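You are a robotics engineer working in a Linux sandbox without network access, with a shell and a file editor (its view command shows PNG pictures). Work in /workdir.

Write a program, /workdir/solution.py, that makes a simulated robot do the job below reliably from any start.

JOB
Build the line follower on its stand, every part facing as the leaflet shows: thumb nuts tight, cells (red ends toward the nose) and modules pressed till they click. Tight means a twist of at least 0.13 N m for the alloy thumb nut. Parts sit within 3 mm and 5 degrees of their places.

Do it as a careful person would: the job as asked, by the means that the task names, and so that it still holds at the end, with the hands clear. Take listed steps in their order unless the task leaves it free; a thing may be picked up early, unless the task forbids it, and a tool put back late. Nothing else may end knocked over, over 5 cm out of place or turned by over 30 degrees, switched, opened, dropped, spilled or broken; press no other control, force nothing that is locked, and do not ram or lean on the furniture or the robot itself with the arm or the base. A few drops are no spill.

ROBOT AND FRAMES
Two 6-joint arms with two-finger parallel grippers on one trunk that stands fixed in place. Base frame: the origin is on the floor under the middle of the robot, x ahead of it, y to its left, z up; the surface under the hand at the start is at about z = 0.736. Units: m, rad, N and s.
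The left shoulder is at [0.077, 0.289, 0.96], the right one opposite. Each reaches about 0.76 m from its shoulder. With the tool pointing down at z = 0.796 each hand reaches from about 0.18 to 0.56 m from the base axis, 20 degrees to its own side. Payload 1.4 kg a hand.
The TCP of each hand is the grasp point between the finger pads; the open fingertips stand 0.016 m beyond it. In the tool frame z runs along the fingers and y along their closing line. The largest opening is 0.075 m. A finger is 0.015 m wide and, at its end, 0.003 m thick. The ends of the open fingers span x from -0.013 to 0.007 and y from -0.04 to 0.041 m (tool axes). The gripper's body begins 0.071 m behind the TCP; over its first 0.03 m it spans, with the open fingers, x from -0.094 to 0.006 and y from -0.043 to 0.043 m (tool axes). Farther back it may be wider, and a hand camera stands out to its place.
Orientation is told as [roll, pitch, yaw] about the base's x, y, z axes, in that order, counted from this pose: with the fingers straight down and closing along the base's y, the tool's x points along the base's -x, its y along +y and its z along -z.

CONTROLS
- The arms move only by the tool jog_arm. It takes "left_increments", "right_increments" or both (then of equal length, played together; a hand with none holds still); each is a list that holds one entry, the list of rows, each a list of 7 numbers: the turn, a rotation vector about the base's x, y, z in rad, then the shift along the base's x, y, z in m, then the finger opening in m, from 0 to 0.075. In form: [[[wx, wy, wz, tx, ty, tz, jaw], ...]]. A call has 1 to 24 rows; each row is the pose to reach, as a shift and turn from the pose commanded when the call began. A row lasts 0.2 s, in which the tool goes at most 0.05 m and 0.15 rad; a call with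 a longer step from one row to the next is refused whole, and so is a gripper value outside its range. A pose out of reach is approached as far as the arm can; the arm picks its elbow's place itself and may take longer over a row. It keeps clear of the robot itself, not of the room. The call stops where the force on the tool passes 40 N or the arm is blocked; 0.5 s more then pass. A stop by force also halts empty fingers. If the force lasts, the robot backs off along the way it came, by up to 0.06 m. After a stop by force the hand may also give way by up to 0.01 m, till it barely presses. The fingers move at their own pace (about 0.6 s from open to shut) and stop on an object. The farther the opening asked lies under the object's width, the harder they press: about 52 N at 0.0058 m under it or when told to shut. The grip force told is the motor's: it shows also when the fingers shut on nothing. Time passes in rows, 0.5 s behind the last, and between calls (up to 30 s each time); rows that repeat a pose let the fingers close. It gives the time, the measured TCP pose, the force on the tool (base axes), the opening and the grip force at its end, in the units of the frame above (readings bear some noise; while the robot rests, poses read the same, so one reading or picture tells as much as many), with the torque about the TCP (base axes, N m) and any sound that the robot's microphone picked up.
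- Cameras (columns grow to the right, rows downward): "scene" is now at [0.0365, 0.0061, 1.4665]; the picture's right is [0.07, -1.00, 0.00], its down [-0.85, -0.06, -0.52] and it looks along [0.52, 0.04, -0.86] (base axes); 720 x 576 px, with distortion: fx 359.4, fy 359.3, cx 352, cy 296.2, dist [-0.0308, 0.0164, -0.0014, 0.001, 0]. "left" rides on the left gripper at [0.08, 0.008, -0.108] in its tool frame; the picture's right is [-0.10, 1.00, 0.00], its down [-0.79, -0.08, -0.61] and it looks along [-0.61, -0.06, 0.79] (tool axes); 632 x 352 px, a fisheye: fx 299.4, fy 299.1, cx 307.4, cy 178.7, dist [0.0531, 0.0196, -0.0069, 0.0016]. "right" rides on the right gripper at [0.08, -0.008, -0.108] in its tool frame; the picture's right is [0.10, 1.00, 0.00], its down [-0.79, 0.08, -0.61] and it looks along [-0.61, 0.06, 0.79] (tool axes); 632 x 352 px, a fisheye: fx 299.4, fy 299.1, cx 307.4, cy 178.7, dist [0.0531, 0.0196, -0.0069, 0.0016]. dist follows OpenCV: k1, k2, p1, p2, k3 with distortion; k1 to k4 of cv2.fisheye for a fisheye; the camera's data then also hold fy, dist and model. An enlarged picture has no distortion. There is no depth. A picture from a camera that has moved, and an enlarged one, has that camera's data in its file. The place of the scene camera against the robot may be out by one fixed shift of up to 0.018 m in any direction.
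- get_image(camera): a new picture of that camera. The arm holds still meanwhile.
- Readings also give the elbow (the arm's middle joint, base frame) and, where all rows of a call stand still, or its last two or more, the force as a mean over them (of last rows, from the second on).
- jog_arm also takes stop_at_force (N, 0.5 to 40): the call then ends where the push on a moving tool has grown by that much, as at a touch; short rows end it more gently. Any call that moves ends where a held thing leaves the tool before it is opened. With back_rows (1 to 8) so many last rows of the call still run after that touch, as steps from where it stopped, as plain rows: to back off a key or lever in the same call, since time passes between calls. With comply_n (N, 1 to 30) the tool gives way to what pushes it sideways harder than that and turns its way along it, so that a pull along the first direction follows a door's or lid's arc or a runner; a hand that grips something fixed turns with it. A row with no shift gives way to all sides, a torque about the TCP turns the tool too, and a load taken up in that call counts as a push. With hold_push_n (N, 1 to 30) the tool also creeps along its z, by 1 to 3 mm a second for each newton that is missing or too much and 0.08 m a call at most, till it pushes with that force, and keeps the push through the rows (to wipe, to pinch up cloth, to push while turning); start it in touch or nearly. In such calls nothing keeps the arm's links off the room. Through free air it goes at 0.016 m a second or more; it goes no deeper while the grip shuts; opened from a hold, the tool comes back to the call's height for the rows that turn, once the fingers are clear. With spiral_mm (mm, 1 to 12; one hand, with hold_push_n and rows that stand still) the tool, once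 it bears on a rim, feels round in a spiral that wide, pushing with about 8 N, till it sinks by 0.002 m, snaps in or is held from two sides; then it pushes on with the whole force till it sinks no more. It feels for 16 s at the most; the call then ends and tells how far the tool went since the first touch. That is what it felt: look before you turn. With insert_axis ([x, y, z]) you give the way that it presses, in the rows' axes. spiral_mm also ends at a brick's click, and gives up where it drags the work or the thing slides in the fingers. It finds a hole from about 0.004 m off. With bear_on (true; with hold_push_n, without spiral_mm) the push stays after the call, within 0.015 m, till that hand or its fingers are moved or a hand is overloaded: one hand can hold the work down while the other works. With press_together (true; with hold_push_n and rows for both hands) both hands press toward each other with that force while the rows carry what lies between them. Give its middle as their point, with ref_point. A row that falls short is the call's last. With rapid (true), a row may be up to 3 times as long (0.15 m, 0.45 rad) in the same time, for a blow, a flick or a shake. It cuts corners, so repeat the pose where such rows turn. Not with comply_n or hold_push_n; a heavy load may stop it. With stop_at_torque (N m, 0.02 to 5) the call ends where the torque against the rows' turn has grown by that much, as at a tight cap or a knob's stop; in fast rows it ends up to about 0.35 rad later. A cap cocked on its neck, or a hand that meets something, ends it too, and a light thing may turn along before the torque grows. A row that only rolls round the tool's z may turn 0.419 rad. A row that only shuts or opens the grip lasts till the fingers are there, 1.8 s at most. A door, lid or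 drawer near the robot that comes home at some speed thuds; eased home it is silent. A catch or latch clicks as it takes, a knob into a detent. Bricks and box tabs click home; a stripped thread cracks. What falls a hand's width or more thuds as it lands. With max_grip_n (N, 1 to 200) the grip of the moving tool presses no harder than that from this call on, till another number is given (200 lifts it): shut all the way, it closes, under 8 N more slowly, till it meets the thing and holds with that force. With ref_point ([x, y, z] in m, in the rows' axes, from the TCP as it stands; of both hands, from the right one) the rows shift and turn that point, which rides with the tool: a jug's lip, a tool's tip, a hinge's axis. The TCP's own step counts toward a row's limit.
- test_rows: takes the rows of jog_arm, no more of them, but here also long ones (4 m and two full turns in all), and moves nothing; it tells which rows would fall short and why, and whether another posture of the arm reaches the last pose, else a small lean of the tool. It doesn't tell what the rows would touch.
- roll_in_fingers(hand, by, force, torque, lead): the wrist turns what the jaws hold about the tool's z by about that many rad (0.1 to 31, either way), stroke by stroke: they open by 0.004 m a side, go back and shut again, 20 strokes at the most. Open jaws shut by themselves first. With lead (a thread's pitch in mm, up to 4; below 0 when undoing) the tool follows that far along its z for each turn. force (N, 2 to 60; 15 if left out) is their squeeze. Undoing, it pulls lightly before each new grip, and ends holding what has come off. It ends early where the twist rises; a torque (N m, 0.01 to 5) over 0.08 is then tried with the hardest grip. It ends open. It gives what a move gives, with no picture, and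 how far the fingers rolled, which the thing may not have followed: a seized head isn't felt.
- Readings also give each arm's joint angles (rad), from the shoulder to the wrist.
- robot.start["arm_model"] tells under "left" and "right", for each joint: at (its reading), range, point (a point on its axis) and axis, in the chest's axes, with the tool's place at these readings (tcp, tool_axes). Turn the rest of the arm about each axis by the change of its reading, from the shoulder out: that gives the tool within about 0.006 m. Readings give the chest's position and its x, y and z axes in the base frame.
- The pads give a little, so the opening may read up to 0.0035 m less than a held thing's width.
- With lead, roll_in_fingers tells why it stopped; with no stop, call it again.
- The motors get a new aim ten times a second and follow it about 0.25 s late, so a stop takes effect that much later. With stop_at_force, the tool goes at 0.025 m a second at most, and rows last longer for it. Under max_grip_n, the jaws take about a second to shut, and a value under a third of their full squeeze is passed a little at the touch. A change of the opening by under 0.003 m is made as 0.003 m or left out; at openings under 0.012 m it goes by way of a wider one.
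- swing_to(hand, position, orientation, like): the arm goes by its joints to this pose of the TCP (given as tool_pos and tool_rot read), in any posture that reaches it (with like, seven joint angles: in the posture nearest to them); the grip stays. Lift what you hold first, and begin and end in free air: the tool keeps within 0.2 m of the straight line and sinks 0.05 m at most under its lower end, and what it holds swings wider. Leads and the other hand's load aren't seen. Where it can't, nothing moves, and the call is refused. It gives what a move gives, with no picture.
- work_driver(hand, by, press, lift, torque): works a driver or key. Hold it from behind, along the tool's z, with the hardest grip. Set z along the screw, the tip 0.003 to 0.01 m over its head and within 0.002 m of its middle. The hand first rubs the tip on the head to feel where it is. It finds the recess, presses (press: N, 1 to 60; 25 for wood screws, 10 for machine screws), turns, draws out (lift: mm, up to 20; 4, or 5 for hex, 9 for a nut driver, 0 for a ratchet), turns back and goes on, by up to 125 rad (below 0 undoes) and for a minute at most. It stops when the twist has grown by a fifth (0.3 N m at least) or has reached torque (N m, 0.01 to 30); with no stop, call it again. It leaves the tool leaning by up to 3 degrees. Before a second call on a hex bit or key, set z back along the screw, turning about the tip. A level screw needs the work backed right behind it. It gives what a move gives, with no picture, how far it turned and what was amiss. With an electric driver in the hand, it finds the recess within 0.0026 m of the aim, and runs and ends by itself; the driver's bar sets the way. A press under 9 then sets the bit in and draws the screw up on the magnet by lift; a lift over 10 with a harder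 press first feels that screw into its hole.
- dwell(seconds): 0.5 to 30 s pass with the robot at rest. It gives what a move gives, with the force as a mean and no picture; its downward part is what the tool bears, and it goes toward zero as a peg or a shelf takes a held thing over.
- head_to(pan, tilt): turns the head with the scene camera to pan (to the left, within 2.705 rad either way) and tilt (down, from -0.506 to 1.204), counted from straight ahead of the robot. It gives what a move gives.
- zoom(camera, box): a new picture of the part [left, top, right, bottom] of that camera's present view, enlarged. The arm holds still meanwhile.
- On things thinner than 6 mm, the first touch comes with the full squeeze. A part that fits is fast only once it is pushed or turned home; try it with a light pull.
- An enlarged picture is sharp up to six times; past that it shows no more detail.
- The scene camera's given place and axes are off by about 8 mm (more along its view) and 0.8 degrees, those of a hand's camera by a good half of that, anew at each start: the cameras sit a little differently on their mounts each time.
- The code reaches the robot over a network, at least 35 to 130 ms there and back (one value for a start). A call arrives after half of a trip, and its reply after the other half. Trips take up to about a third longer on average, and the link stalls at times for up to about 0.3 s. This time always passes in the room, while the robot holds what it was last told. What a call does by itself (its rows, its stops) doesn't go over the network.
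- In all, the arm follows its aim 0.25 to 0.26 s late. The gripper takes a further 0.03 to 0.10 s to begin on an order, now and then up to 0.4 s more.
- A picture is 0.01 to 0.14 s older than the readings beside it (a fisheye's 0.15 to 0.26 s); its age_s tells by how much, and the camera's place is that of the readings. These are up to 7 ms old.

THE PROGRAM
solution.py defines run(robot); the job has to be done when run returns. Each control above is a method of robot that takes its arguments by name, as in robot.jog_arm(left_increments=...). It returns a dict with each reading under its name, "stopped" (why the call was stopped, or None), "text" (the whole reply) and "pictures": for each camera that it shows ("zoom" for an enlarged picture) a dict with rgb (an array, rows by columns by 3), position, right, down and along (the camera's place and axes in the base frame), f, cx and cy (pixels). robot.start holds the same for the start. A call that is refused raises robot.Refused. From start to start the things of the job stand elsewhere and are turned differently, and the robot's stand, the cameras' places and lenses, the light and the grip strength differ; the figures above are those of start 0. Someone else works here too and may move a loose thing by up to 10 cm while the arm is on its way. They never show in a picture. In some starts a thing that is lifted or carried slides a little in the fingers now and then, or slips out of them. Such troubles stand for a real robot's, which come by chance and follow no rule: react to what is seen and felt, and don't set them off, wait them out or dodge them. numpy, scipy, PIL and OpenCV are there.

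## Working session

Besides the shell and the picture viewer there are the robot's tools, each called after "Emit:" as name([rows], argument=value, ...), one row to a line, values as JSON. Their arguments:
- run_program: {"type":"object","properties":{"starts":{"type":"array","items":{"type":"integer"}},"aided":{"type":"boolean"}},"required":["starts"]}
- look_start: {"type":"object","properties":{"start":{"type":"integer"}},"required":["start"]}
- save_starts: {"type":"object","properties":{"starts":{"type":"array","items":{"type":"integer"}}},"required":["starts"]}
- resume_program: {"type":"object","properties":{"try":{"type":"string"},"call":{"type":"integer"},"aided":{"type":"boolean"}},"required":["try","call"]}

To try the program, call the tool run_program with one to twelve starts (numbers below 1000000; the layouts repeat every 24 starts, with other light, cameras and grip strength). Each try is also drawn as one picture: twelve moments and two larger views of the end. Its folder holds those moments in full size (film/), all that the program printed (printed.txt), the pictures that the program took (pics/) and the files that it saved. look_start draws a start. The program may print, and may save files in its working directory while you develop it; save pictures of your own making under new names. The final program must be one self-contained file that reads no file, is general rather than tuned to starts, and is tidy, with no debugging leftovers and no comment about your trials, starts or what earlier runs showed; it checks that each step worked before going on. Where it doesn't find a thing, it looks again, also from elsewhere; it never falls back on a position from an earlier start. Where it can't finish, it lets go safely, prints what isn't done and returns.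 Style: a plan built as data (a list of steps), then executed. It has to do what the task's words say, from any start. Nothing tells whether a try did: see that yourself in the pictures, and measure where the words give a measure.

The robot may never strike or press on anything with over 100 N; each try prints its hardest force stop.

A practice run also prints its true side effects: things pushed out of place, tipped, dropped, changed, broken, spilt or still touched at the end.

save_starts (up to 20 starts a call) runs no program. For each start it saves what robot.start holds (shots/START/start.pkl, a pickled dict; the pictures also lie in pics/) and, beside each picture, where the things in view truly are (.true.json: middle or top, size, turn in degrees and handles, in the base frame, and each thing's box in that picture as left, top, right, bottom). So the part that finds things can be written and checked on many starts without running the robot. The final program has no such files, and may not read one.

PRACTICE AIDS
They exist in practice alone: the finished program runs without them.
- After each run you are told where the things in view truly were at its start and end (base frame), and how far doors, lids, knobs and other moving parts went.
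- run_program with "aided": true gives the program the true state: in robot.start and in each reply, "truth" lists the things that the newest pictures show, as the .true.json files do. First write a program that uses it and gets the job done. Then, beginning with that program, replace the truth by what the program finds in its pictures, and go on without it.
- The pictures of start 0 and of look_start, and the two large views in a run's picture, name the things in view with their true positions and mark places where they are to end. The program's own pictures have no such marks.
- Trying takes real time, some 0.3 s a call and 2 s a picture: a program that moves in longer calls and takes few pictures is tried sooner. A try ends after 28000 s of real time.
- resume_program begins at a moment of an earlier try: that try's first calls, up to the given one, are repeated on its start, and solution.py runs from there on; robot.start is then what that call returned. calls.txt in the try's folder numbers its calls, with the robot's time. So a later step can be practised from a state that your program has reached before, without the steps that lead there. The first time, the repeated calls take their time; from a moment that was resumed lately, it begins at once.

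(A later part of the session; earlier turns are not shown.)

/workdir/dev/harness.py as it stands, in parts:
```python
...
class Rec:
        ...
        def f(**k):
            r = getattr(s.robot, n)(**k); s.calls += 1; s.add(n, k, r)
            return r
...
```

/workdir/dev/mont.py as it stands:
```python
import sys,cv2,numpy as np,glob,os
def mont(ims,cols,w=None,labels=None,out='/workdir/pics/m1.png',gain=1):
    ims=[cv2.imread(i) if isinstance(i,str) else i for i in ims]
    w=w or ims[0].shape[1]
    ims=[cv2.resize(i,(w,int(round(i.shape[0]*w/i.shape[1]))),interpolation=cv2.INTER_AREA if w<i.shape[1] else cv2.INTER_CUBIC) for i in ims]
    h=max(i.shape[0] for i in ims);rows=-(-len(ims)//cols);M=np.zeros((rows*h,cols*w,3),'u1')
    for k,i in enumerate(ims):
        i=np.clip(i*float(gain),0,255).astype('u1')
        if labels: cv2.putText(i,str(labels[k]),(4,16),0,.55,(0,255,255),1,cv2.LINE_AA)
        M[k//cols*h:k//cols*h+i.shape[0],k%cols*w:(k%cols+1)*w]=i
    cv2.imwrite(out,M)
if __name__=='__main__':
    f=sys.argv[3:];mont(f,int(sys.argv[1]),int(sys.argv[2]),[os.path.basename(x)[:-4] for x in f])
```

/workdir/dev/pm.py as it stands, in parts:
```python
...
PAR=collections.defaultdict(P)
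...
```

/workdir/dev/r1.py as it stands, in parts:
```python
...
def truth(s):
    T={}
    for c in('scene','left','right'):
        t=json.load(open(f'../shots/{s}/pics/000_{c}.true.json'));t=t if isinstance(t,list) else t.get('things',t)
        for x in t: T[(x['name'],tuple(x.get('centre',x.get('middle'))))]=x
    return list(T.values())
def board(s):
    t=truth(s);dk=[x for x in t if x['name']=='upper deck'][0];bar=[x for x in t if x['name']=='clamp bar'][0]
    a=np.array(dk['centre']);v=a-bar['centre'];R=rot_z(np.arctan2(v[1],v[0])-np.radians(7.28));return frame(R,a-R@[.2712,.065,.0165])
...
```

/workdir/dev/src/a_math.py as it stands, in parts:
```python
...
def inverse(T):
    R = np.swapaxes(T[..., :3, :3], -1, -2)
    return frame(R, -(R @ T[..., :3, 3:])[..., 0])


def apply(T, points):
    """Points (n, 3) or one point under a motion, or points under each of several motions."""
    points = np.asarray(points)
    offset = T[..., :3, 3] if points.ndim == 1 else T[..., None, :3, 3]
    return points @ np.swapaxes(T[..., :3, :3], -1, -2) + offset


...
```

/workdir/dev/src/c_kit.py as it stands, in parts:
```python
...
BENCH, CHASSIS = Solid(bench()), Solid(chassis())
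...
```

```bash
cd /workdir; cat > dev/L <<'E'
#!/bin/bash
# L run [filter]
cat /workdir/runs/$1*/log.txt | sed 's/  */ /g; s/np.float64//g; s/array//g; s/\.\([0-9]\)[0-9]\{8,\}/.\1/g; s/\[ /[/g; s/ \]/]/g' | cut -c1-${2:-260}
E
chmod +x dev/L; dev/L 017
```

```text
[60 107s] stroke [0.04, -0.12, 0.04] truth (([71.93, 0.09, 64.5]), (127.8), 1) (([-0.32, 0.04, 37.5]), (-0.1), 1)
[62 113s] stroke [-0.03, -0.08, 0.03] truth (([71.93, 0.09, 63.5]), (-52.1), 1) (([-0.32, 0.04, 37.5]), (-0.1), 0)
[64 118s] stroke [-0.05, -0.09, 0.08] truth (([71.93, 0.09, 63.5]), (163.8), 0) (([-0.32, 0.04, 37.5]), (-0.1), 0)
[68 123s] a 28.65 tool 28.69 lag [2.11 -5.21 14.2 -15.99 11. 12.02] [-0.05, -0.01, 0.08] [-1.11 3.6 1.46] 16.6 truth (([71.93, 0.09, 63.5]), (160.8), 0) 
[70 124s] a 25.78 tool 25.81 lag [1.83 -1. 8.23 -15.85 11.09 11.82] [-0.05, 0.01, 0.05] [-0.61 1.23 1.32] 16.6 truth (([71.93, 0.09, 63.5]), (158.8), 0) 
[72 125s] a 22.92 tool 22.95 lag [1.58 1.54 5.04 -16.96 12.14 12.02] [0.0, 0.01, 0.06] [1.16 0.5 0.01] 16.6 truth (([71.93, 0.09, 63.5]), (155.8), 0) 
[74 126s] a 20.05 tool 20.0 lag [0.3 6.15 -1.18 -9.77 9.73 8.72] [0.04, 0.04, 0.08] [0.14 -0.5 0.79] 16.6 truth (([71.93, 0.09, 63.5]), (152.8), 0) 
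[76 127s] a 17.19 tool 17.18 lag [1.05 9.21 -5.93 0.82 10.99 9.57] [0.01, 0.04, 0.1] [0.87 -1.94 0.17] 16.6 truth (([71.93, 0.09, 63.5]), (149.8), 0) 
[78 128s] a 14.32 tool 14.41 lag [1.4 13.74 -9.91 7.68 12. 11.12] [0.01, -0.04, 0.06] [1.61 -3.67 -0.46] 16.6 truth (([71.93, 0.09, 63.5]), (146.8), 0) 
[80 129s] a 11.46 tool 11.6 lag [0.28 16.67 -12.73 8.12 12.67 12.11] [0.0, -0.14, 0.11] [2.58 -5.6 -0.19] 16.6 truth (([71.93, 0.09, 63.5]), (143.8), 0) 
[82 131s] a 8.59 tool 9.09 lag [1.18 21.11 -15.22 10.73 14.88 18.06] [0.01, -0.11, 0.11] [0.54 -5.19 0.72] 16.6 truth (([71.93, 0.09, 62.5]), (141.8), 0) 
[84 132s] a 5.73 tool 6.24 lag [1.12 22.9 -10.75 5.8 15.09 18.55] [0.04, -0.09, 0.1] [1.81 -3.67 0.64] 16.6 truth (([71.93, 0.09, 63.5]), (138.8), 0) 
[86 133s] a 2.86 tool 3.47 lag [2.13 25.89 -10.56 6.67 16.16 19.8] [0.02, -0.11, 0.15] [2.1 -5.88 1.9] 16.6 truth (([71.93, 0.09, 63.5]), (135.8), 0) 
[88 134s] a 0.0 tool 0.87 lag [1.24 26.62 -11.48 6.56 17.32 24.46] [0.02, -0.13, 0.19] [3.15 -6.48 1.19] 16.6 truth (([71.93, 0.09, 63.5]), (133.8), 0) 
[90 135s] a -2.86 tool -2.1 lag [0.29 25.02 -8.47 4. 16.86 22.93] [0.12, -0.2, 0.21] [1.72 -7.39 0.48] 16.6 truth (([71.93, 0.09, 63.5]), (130.8), 0) 
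[92 136s] a -5.73 tool -4.71 lag [2.34 24.27 -8.16 4.67 18.48 27.3] [0.1, -0.14, 0.23] [2.73 -6.21 1.2] 16.6 truth (([71.93, 0.09, 63.5]), (127.8), 0) 
[94 137s] a -8.59 tool -7.46 lag [1.06 25.89 -10.67 7.61 18.95 29.17] [0.03, -0.11, 0.24] [1.19 -3.44 1.94] 16.6 truth (([71.93, 0.09, 63.5]), (124.8), 0) 
[96 139s] a -11.46 tool -10.49 lag [-0.39 24.95 -8.72 4.41 18.47 26.62] [0.16, -0.13, 0.23] [1.65 -2.89 1.25] 16.6 truth (([71.93, 0.09, 63.5]), (121.8), 0) 
[98 140s] a -14.32 tool -13.32 lag [1.7 26.71 -11.51 7.57 18.98 27.09] [0.07, -0.08, 0.24] [1.51 -3.71 1.54] 16.6 truth (([71.93, 0.09, 63.5]), (119.8), 0) 
[100 141s] a -17.19 tool -15.3 lag [-1.14 26.55 -11.84 9.49 20.43 42.22] [0.11, -0.03, 0.38] [2.3 -3.54 1.14] 16.6 truth (([71.93, 0.09, 62.5]), (118.8), 0) 
[102 142s] a -20.05 tool -18.01 lag [1.26 28.81 -16.45 15.7 20.85 45.13] [0.12, 0.0, 0.32] [1.64 -4.04 3.83] 16.6 truth (([71.93, 0.09, 62.5]), (118.8), 0) 
[104 143s] a -22.92 tool -21.59 lag [0.8 24.21 -8.08 6.78 18.13 32.72] [0.12, -0.06, 0.28] [2.26 -4.26 2.03] 16.6 truth (([71.93, 0.09, 62.5]), (118.8), 0) 
[106 144s] a -25.78 tool -24.76 lag [0.8 26.34 -12.68 11.6 16.08 27.83] [0.11, 0.0, 0.23] [1.45 -5.33 1.71] 16.4 truth (([71.93, 0.09, 62.5]), (118.8), 0) 
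[108 145s] a -28.65 tool -27.7 lag [1.63 25.73 -11.51 9.19 16.63 26.65] [0.11, -0.01, 0.14] [2.74 -6.32 1.9] 16.4 truth (([71.93, 0.09, 62.5]), (118.8), 0) 
[112 150s] a 28.65 tool 30.76 lag [-0.46 -3.59 22.56 -18.11 20.13 43.94] [0.0, 0.11, 0.35] [-1. 4.69 2.88] 16.6 truth (([71.93, 0.09, 62.5]), (118.8), 0) 
[114 151s] a 25.78 tool 27.63 lag [1.84 -0.49 17.64 -16.18 19.33 39.53] [0.04, 0.04, 0.33] [-1. 2.32 0.44] 16.6 truth (([71.93, 0.09, 62.5]), (118.8), 0) 
[116 152s] a 22.92 tool 24.49 lag [0.53 2.7 13.75 -18.09 17.77 35.03] [0.04, 0.09, 0.3] [-0.36 1.87 0.53] 16.6 truth (([71.93, 0.09, 62.5]), (118.8), 0) 
[118 153s] a 20.05 tool 21.17 lag [-0.52 6.25 9.08 -11.95 14.29 27.94] [0.06, 0.05, 0.27] [0.23 0.8 1.31] 16.6 truth (([71.93, 0.09, 62.5]), (118.8), 0) 
[120 154s] a 17.19 tool 17.59 lag [-0.35 10.7 2.51 1.32 11.48 16.38] [0.06, 0.04, 0.12] [0.09 -1.11 0.78] 16.4 truth (([71.93, 0.09, 62.5]), (118.8), 0) 
[122 155s] a 14.32 tool 13.95 lag [0.33 14.87 -1.58 10.54 7. 3.53] [-0.01, 0.04, -0.04] [0.88 -0.93 0.08] 15.8 truth (([72.02, -0.9 , 63.5]), (119.8), 0) 
[124 156s] a 11.46 tool 11.81 lag [-0.23 18.39 -6.02 13.48 9.09 16.05] [0.01, 0.04, 0.13] [1. -3.54 0.64] 15.6 truth (([72.02, -0.9 , 63.5]), (118.8), 0) 
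[126 158s] a 8.59 tool 9.52 lag [0.61 22.47 -7.16 14.91 10.8 26.24] [0.05, 0.0, 0.2] [2.99 -4.58 0.72] 15.6 truth (([72.02, -0.9 , 62.5]), (118.8), 0) 
[128 159s] a 5.73 tool 7.26 lag [0.32 27.29 -7.93 16.51 14.1 36.43] [0.07, -0.04, 0.31] [2.13 -2.66 1.66] 15.6 truth (([71.93, 0.09, 62.5]), (118.8), 0) 
[130 160s] a 2.86 tool 4.9 lag [0.54 27.32 -2.91 10.85 16.44 45.19] [0.13, 0.02, 0.43] [2.79 -4.6 1.02] 15.6 truth (([71.93, 0.09, 62.5]), (118.8), 0) 
[132 161s] a 0.0 tool 2.48 lag [-1.02 28.19 -4.42 14.2 17.3 52.97] [0.13, -0.02, 0.54] [2.93 -3.8 2.24] 15.6 truth (([71.93, 0.09, 62.5]), (118.8), 0) 
[134 162s] a -2.86 tool -0.18 lag [-0.51 29.32 -7.24 19.6 17.32 56.71] [0.16, 0.04, 0.58] [2.69 -4.52 1.63] 15.6 truth (([71.93, 0.09, 62.5]), (118.8), 0) 
[136 163s] a -5.73 tool -3.09 lag [-0.56 27.01 -2.93 15.41 15.69 56.45] [0.24, 0.04, 0.52] [3.53 -5.03 0.52] 15.8 truth (([71.93, 0.09, 62.5]), (118.8), 0) 
[138 164s] a -8.59 tool -6.14 lag [-0.05 27.68 -4.45 20.38 13.45 53.56] [0.23, 0.06, 0.45] [2.74 -2.83 3.35] 16.0 truth (([71.93, 0.09, 62.5]), (118.8), 0) 
[140 166s] a -11.46 tool -8.48 lag [0.68 26.94 -2.76 18.96 14.16 63.04] [0.24, 0.04, 0.54] [3.24 -5.18 1.82] 16.0 truth (([71.93, 0.09, 62.5]), (118.8), 0) 
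[142 167s] a -14.32 tool -11.74 lag [0.68 26.53 -2.45 20.55 9.92 56.97] [0.14, 0.04, 0.5] [0.75 -1.78 2.47] 16.0 truth (([71.93, 0.09, 62.5]), (118.8), 0) 
[144 168s] a -17.19 tool -17.3 lag [-0.31 1.03 -2.24 1.26 -0.09 -1.36] [-0.01, 0.01, 0.0] [0.07 0.4 0.31] 0.0 truth (([71.93, 0.09, 62.5]), (119.8), 0) stopped in row 2 (right hand): the held thing left the tool; the commanded pose is now the measured one
```

```bash
cd /workdir/dev
python3 - <<'E'
from pm import *
print({k:round(v,1) for k,v in PAR['grip'].items()})
import r1
from lib import *
P=[]
for s in range(24):
    B=r1.board(s)
    for t in r1.truth(s):
        if t['name'] not in('drive unit','clamp bar','upper deck','robot chassis'): P.append(apply(inverse(B),np.array(t['centre'])))
P=np.array(P);print(len(P),P.min(0),P.max(0))
im=np.full((800,1300,3),255,'u1');f=lambda p:(int(650+p[0]*1e3),int(410-p[1]*1e3))
for q in BENCH.pieces+CHASSIS.pieces: cv2.polylines(im,[cv2.convexHull(np.array([f(c) for c in q.corners]))],True,(150,150,150))
for p in P: cv2.circle(im,f(p),4,(0,0,255),-1)
cv2.imwrite('../pics/m1.png',cv2.resize(im,None,fx=.7,fy=.7,interpolation=cv2.INTER_AREA))
E
```

```text
{'z0': 16.0, 'a0': -4.0, 'b0': 1.3, 'i0': 1.1, 'o0': 2.4, 'zt': 14.8, 'at': -6.0, 'bt': 6.2, 'it': -0.1, 'ot': 2.7, 'z1': -12.1, 'a1': -27.9, 'b1': 6.2, 'i1': 0.5, 'o1': 7.6, 'z2': -26.3, 'a2': -39.9, 'b2': 6.4, 'i2': 1.5, 'o2': 13.4, 'z3': -47.7, 'a3': -62.7, 'b3': 6.6, 'i3': 2.8, 'o3': 22.1, 'z5': -53.8, 'a5': -85.9, 'b5': 6.6, 'i5': 3.8, 'o5': 24.8, 'z4': -62.8, 'a4': -93.6, 'b4': 6.6, 'i4': 5.1, 'o4': 24.6, 'rx': -45.7, 'rw': 80.3, 'rl': 90.9, 'r0': -81.6, 'r1': -68.7, 'mr': 28.0}
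264 [-0.4907 -0.2697 -0.0065] [0.4905 0.1638 0.0095]
```

View /workdir/pics/m1.png

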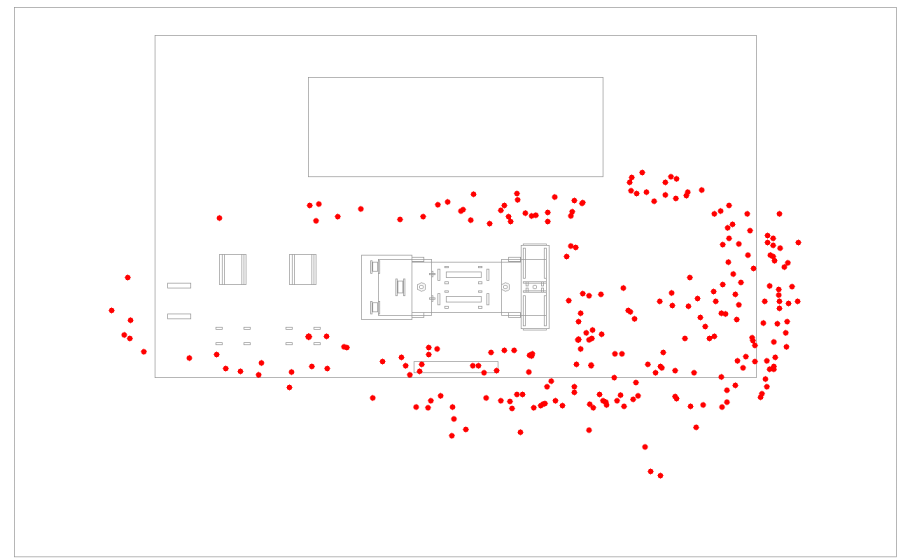

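```bash
cd /workdir; ls -la dev dev/src; wc -l dev/src/*; cat dev/src/a_math.py dev/src/b_solid.py
```

```text
dev:
total 320
drwxr-xr-x 3 agent agent  4096 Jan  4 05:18 .
drwxr-xr-x 7 agent agent  4096 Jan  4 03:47 ..
-rwxr-xr-x 1 agent agent   180 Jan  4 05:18 L
-rw-r--r-- 1 agent agent  1093 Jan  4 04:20 an4.py
-rw-r--r-- 1 agent agent  1266 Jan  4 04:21 an5.py
-rw-r--r-- 1 agent agent  1169 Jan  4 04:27 an6.py
-rw-r--r-- 1 agent agent  2789 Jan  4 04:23 ba.py
-rw-r--r-- 1 agent agent   672 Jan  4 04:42 build.py
-rw-r--r-- 1 agent agent 76949 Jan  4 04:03 cal9.pkl
-rw-r--r-- 1 agent agent     0 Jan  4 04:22 d_patch.py
-rw-r--r-- 1 agent agent  7178 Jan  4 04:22 grip7.pkl
-rw-r--r-- 1 agent agent  1964 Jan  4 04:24 grip7b.pkl
-rw-r--r-- 1 agent agent  3467 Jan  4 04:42 harness.py
-rw-r--r-- 1 agent agent   738 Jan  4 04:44 jl.py
-rw-r--r-- 1 agent agent  2083 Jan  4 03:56 k1.py
-rw-r--r-- 1 agent agent  1358 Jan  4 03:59 k2.py
-rw-r--r-- 1 agent agent  1386 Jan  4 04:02 k3.py
-rw-r--r-- 1 agent agent  1427 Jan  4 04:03 k4.py
-rw-r--r-- 1 agent agent  2758 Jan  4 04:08 k5.py
-rw-r--r-- 1 agent agent   538 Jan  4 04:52 k6.py
-rw-r--r-- 1 agent agent   940 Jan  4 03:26 kin0.py
-rw-r--r-- 1 agent agent  1464 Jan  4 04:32 lib.py
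-rw-r--r-- 1 agent agent   821 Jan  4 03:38 mont.py
-rw-r--r-- 1 agent agent  1403 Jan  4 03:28 ortho0.py
-rw-r--r-- 1 agent agent  1190 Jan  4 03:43 ortho1.py
-rw-r--r-- 1 agent agent  7150 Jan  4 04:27 par.json
-rw-r--r-- 1 agent agent 10322 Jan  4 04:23 pm.py
-rw-r--r-- 1 agent agent  3442 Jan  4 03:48 poses9.pkl
-rw-r--r-- 1 agent agent  3442 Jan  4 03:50 poses9b.pkl
-rw-r--r-- 1 agent agent 15093 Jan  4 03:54 poses9w.pkl
-rw-r--r-- 1 agent agent  1334 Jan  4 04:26 r1.py
drwxr-xr-x 2 agent agent  4096 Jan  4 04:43 src
-rw-r--r-- 1 agent agent   511 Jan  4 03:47 t1.py
-rw-r--r-- 1 agent agent   741 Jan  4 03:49 t2.py
-rw-r--r-- 1 agent agent  1787 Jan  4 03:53 t3.py
-rw-r--r-- 1 agent agent  1108 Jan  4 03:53 t4.py
-rw-r--r-- 1 agent agent  1603 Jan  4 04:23 t5.py
-rw-r--r-- 1 agent agent   742 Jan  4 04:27 t6.py
-rw-r--r-- 1 agent agent  1104 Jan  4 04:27 t7.py
-rw-r--r-- 1 agent agent   416 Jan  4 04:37 t8.py
-rw-r--r-- 1 agent agent   627 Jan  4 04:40 t9.py
-rw-r--r-- 1 agent agent   326 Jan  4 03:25 truth.py
-rw-r--r-- 1 agent agent   957 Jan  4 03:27 x1.py
-rw-r--r-- 1 agent agent  2175 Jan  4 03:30 x2.py
-rw-r--r-- 1 agent agent  2167 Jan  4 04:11 x3.py
-rw-r--r-- 1 agent agent  1662 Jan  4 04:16 x4.py
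-rw-r--r-- 1 agent agent  4799 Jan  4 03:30 x_base.py
-rw-r--r-- 1 agent agent  7576 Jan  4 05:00 y0.py
-rw-r--r-- 1 agent agent   988 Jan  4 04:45 y1.py
-rw-r--r-- 1 agent agent  1585 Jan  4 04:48 y2.py
-rw-r--r-- 1 agent agent  1340 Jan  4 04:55 y3.py
-rw-r--r-- 1 agent agent  1880 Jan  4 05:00 y4.py
-rw-r--r-- 1 agent agent  2636 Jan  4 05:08 y5.py
-rw-r--r-- 1 agent agent  1766 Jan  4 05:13 y6.py

dev/src:
total 60
drwxr-xr-x 2 agent agent  4096 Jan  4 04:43 .
drwxr-xr-x 3 agent agent  4096 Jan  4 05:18 ..
-rw-r--r-- 1 agent agent  3179 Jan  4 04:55 a_math.py
-rw-r--r-- 1 agent agent  3798 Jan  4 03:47 b_solid.py
-rw-r--r-- 1 agent agent  7797 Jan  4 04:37 c_kit.py
-rw-r--r-- 1 agent agent 13794 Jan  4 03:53 d_vision.py
-rw-r--r-- 1 agent agent 12196 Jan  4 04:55 e_arm.py
-rw-r--r-- 1 agent agent  6971 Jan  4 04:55 f_eye.py
  117 dev/src/a_math.py
   80 dev/src/b_solid.py
  159 dev/src/c_kit.py
  265 dev/src/d_vision.py
  266 dev/src/e_arm.py
  130 dev/src/f_eye.py
 1017 total
import itertools
import time
from dataclasses import dataclass, field
from functools import partial

import cv2
import numpy as np
from scipy.spatial import ConvexHull
from scipy.spatial.transform import Rotation

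MM = 0.001
DEG = np.pi / 180


# ----------------------------------------------------------------------------
# Rigid motions
# ----------------------------------------------------------------------------

def rot_axis(axis, angle):
    """Turns about one of the coordinate axes; the angle may be an array."""
    i, k = (axis + 1) % 3, (axis + 2) % 3
    R = np.zeros(np.shape(angle) + (3, 3))
    R[..., axis, axis] = 1
    R[..., i, i] = R[..., k, k] = np.cos(angle)
    R[..., k, i], R[..., i, k] = np.sin(angle), -np.sin(angle)
    return R


rot_x, rot_y, rot_z = (partial(rot_axis, axis) for axis in range(3))


def rot(vector):
    return cv2.Rodrigues(np.array(vector, float))[0]


def rot_vector(R):
    return Rotation.from_matrix(R).as_rotvec()


def rot_between(a, b):
    """The smallest turn that takes direction a to direction b."""
    a, b = unit(a), unit(b)
    axis = np.cross(a, b)
    if norm(axis) < 1e-9:
        axis = np.cross(a, np.eye(3)[np.argmin(np.abs(a))])
    return rot(unit(axis) * np.arccos(np.clip(a @ b, -1, 1)))


def norm(v):
    return float(np.linalg.norm(v))


def unit(v):
    return np.asarray(v, float) / norm(v)


def frame(R=np.eye(3), p=(0, 0, 0)):
    T = np.zeros(np.broadcast_shapes(np.shape(R)[:-2], np.shape(p)[:-1]) + (4, 4))
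    T[..., :3, :3], T[..., :3, 3], T[..., 3, 3] = R, p, 1
    return T


def shift(x=0.0, y=0.0, z=0.0):
    return frame(p=(x, y, z))


def inverse(T):
    R = np.swapaxes(T[..., :3, :3], -1, -2)
    return frame(R, -(R @ T[..., :3, 3:])[..., 0])


def apply(T, points):
    """Points (n, 3) or one point under a motion, or points under each of several motions."""
    points = np.asarray(points)
    offset = T[..., :3, 3] if points.ndim == 1 else T[..., None, :3, 3]
    return points @ np.swapaxes(T[..., :3, :3], -1, -2) + offset


def turn_about(R, pivot):
    return frame(R, pivot - R @ pivot)


def motion(twist, pivot):
    """The motion that turns about a pivot by twist[:3] and shifts by twist[3:]."""
    return shift(*twist[3:]) @ turn_about(rot(twist[:3]), pivot)


def twist_of(T, pivot):
    return np.r_[rot_vector(T[:3, :3]), apply(T, pivot) - pivot]


def difference(A, B):
    """The turn and the shift, in the outer axes, that take pose B to pose A."""
    turn = A[..., :3, :3] @ np.swapaxes(B[..., :3, :3], -1, -2)
    return np.concatenate([rot_vector(turn), A[..., :3, 3] - B[..., :3, 3]], axis=-1)


def moved(T, twist):
    return frame(rot(twist[:3]) @ T[:3, :3], T[:3, 3] + twist[3:])


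def between(A, B, share):
    return moved(A, share * difference(B, A))


def carry_twist(old, new):
    """The matrix that restates a twist about one pivot as a twist about another."""
    M = np.eye(6)
    M[3:, :3] = np.cross(np.eye(3), new - old).T
    return M


def stiffness(turn, move):
    """Inverse covariance of a pose from the spreads of its turn and its shift."""
    return np.diag(1 / np.r_[np.broadcast_to(turn, 3), np.broadcast_to(move, 3)] ** 2)


# ----------------------------------------------------------------------------
# Solids made of convex pieces (given in mm)
# ----------------------------------------------------------------------------

COLOURS = {
    "wood": (170, 130, 92), "table": (128, 132, 136), "grey": (104, 107, 114),
    "black": (46, 46, 48), "red": (200, 48, 52), "pink": (240, 100, 100),
    "brass": (200, 150, 40), "steel": (195, 195, 198), "cream": (220, 208, 195),
    "white": (232, 226, 218), "purple": (108, 55, 165), "green": (55, 145, 60),
    "orange": (222, 98, 42), "blue": (38, 76, 160), "teal": (42, 150, 132),
    "yellow": (205, 155, 25), "bore": (70, 62, 55), "finger": (52, 48, 46),
}


@dataclass
class Piece:
    """A convex prism: two rings of corners."""
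    corners: np.ndarray
    colour: str
    round: bool = False
    edges: bool = True


def prism(axis, outline, low, high, colour, taper=1.0, **options):
    outline = np.asarray(outline, float)
    middle = outline.mean(0)
    rings = [np.c_[outline, np.full(len(outline), low)],
             np.c_[middle + taper * (outline - middle), np.full(len(outline), high)]]
    order = {"x": [2, 0, 1], "y": [0, 2, 1], "z": [0, 1, 2]}[axis]
    return Piece(np.vstack(rings)[:, order] * MM, colour, **options)


def block(x, y, width, depth, low, high, colour, **options):
    outline = [(x + i * width / 2, y + j * depth / 2) for i, j in ((-1, -1), (1, -1), (1, 1), (-1, 1))]
    return prism("z", outline, low, high, colour, **options)


def rod(axis, a, b, radius, low, high, colour, sides=24, phase=0.0, **options):
    """A cylinder, or with up to six sides a bar, whose axis passes through (a, b)."""
    angles = phase + np.arange(sides) * 2 * np.pi / sides
    if sides > 6:
        radius /= np.cos(np.pi / sides) ** (2 / 3)
    outline = np.c_[a + radius * np.cos(angles), b + radius * np.sin(angles)]
    return prism(axis, outline, low, high, colour, round=sides > 6, **options)


class Solid:
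    """The faces and edges of a list of pieces, laid out for drawing."""

    def __init__(self, pieces):
        self.pieces = pieces
        corners, planes, edges, self.corner_at, self.plane_at = [], [], [], [0], [0]
        for piece in pieces:
            c, n = piece.corners, len(piece.corners) // 2
            first, face = self.corner_at[-1], self.plane_at[-1]
            i = np.arange(n)
            k = (i + 1) % n
            cap = np.cross(c[n // 3] - c[0], c[2 * n // 3] - c[0])
            normals = np.vstack([np.cross(c[k] - c[i], c[i + n] - c[i]), cap, cap])
            normals /= np.linalg.norm(normals, axis=1)[:, None]
            on_face = np.vstack([c[i], c[0], c[n]])
            normals *= np.sign(np.sum(normals * (on_face - c.mean(0)), axis=1))[:, None]
            planes.append(np.c_[normals, np.sum(normals * on_face, axis=1)])
            corners.append(c)
            if piece.edges:
                same = np.zeros(n, int)
                edges += [np.c_[first + i, first + k, face + i, face + n + same, same],
                          np.c_[first + n + i, first + n + k, face + i, face + n + 1 + same, same],
                          np.c_[first + k, first + n + k, face + i, face + k, same + piece.round]]
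            self.corner_at.append(first + 2 * n)
            self.plane_at.append(face + n + 2)
        self.corners, self.planes = np.vstack(corners), np.vstack(planes)
        self.edges = np.vstack(edges) if edges else np.zeros((0, 5), int)
        counts = np.diff(self.plane_at)
        self.face_colour = np.repeat([COLOURS[p.colour] for p in pieces], counts, axis=0).astype(float)
        self.face_shiny = np.repeat([p.colour == "steel" for p in pieces], counts)
        self.low, self.high = self.corners.min(0), self.corners.max(0)
        self.middle = (self.low + self.high) / 2
```

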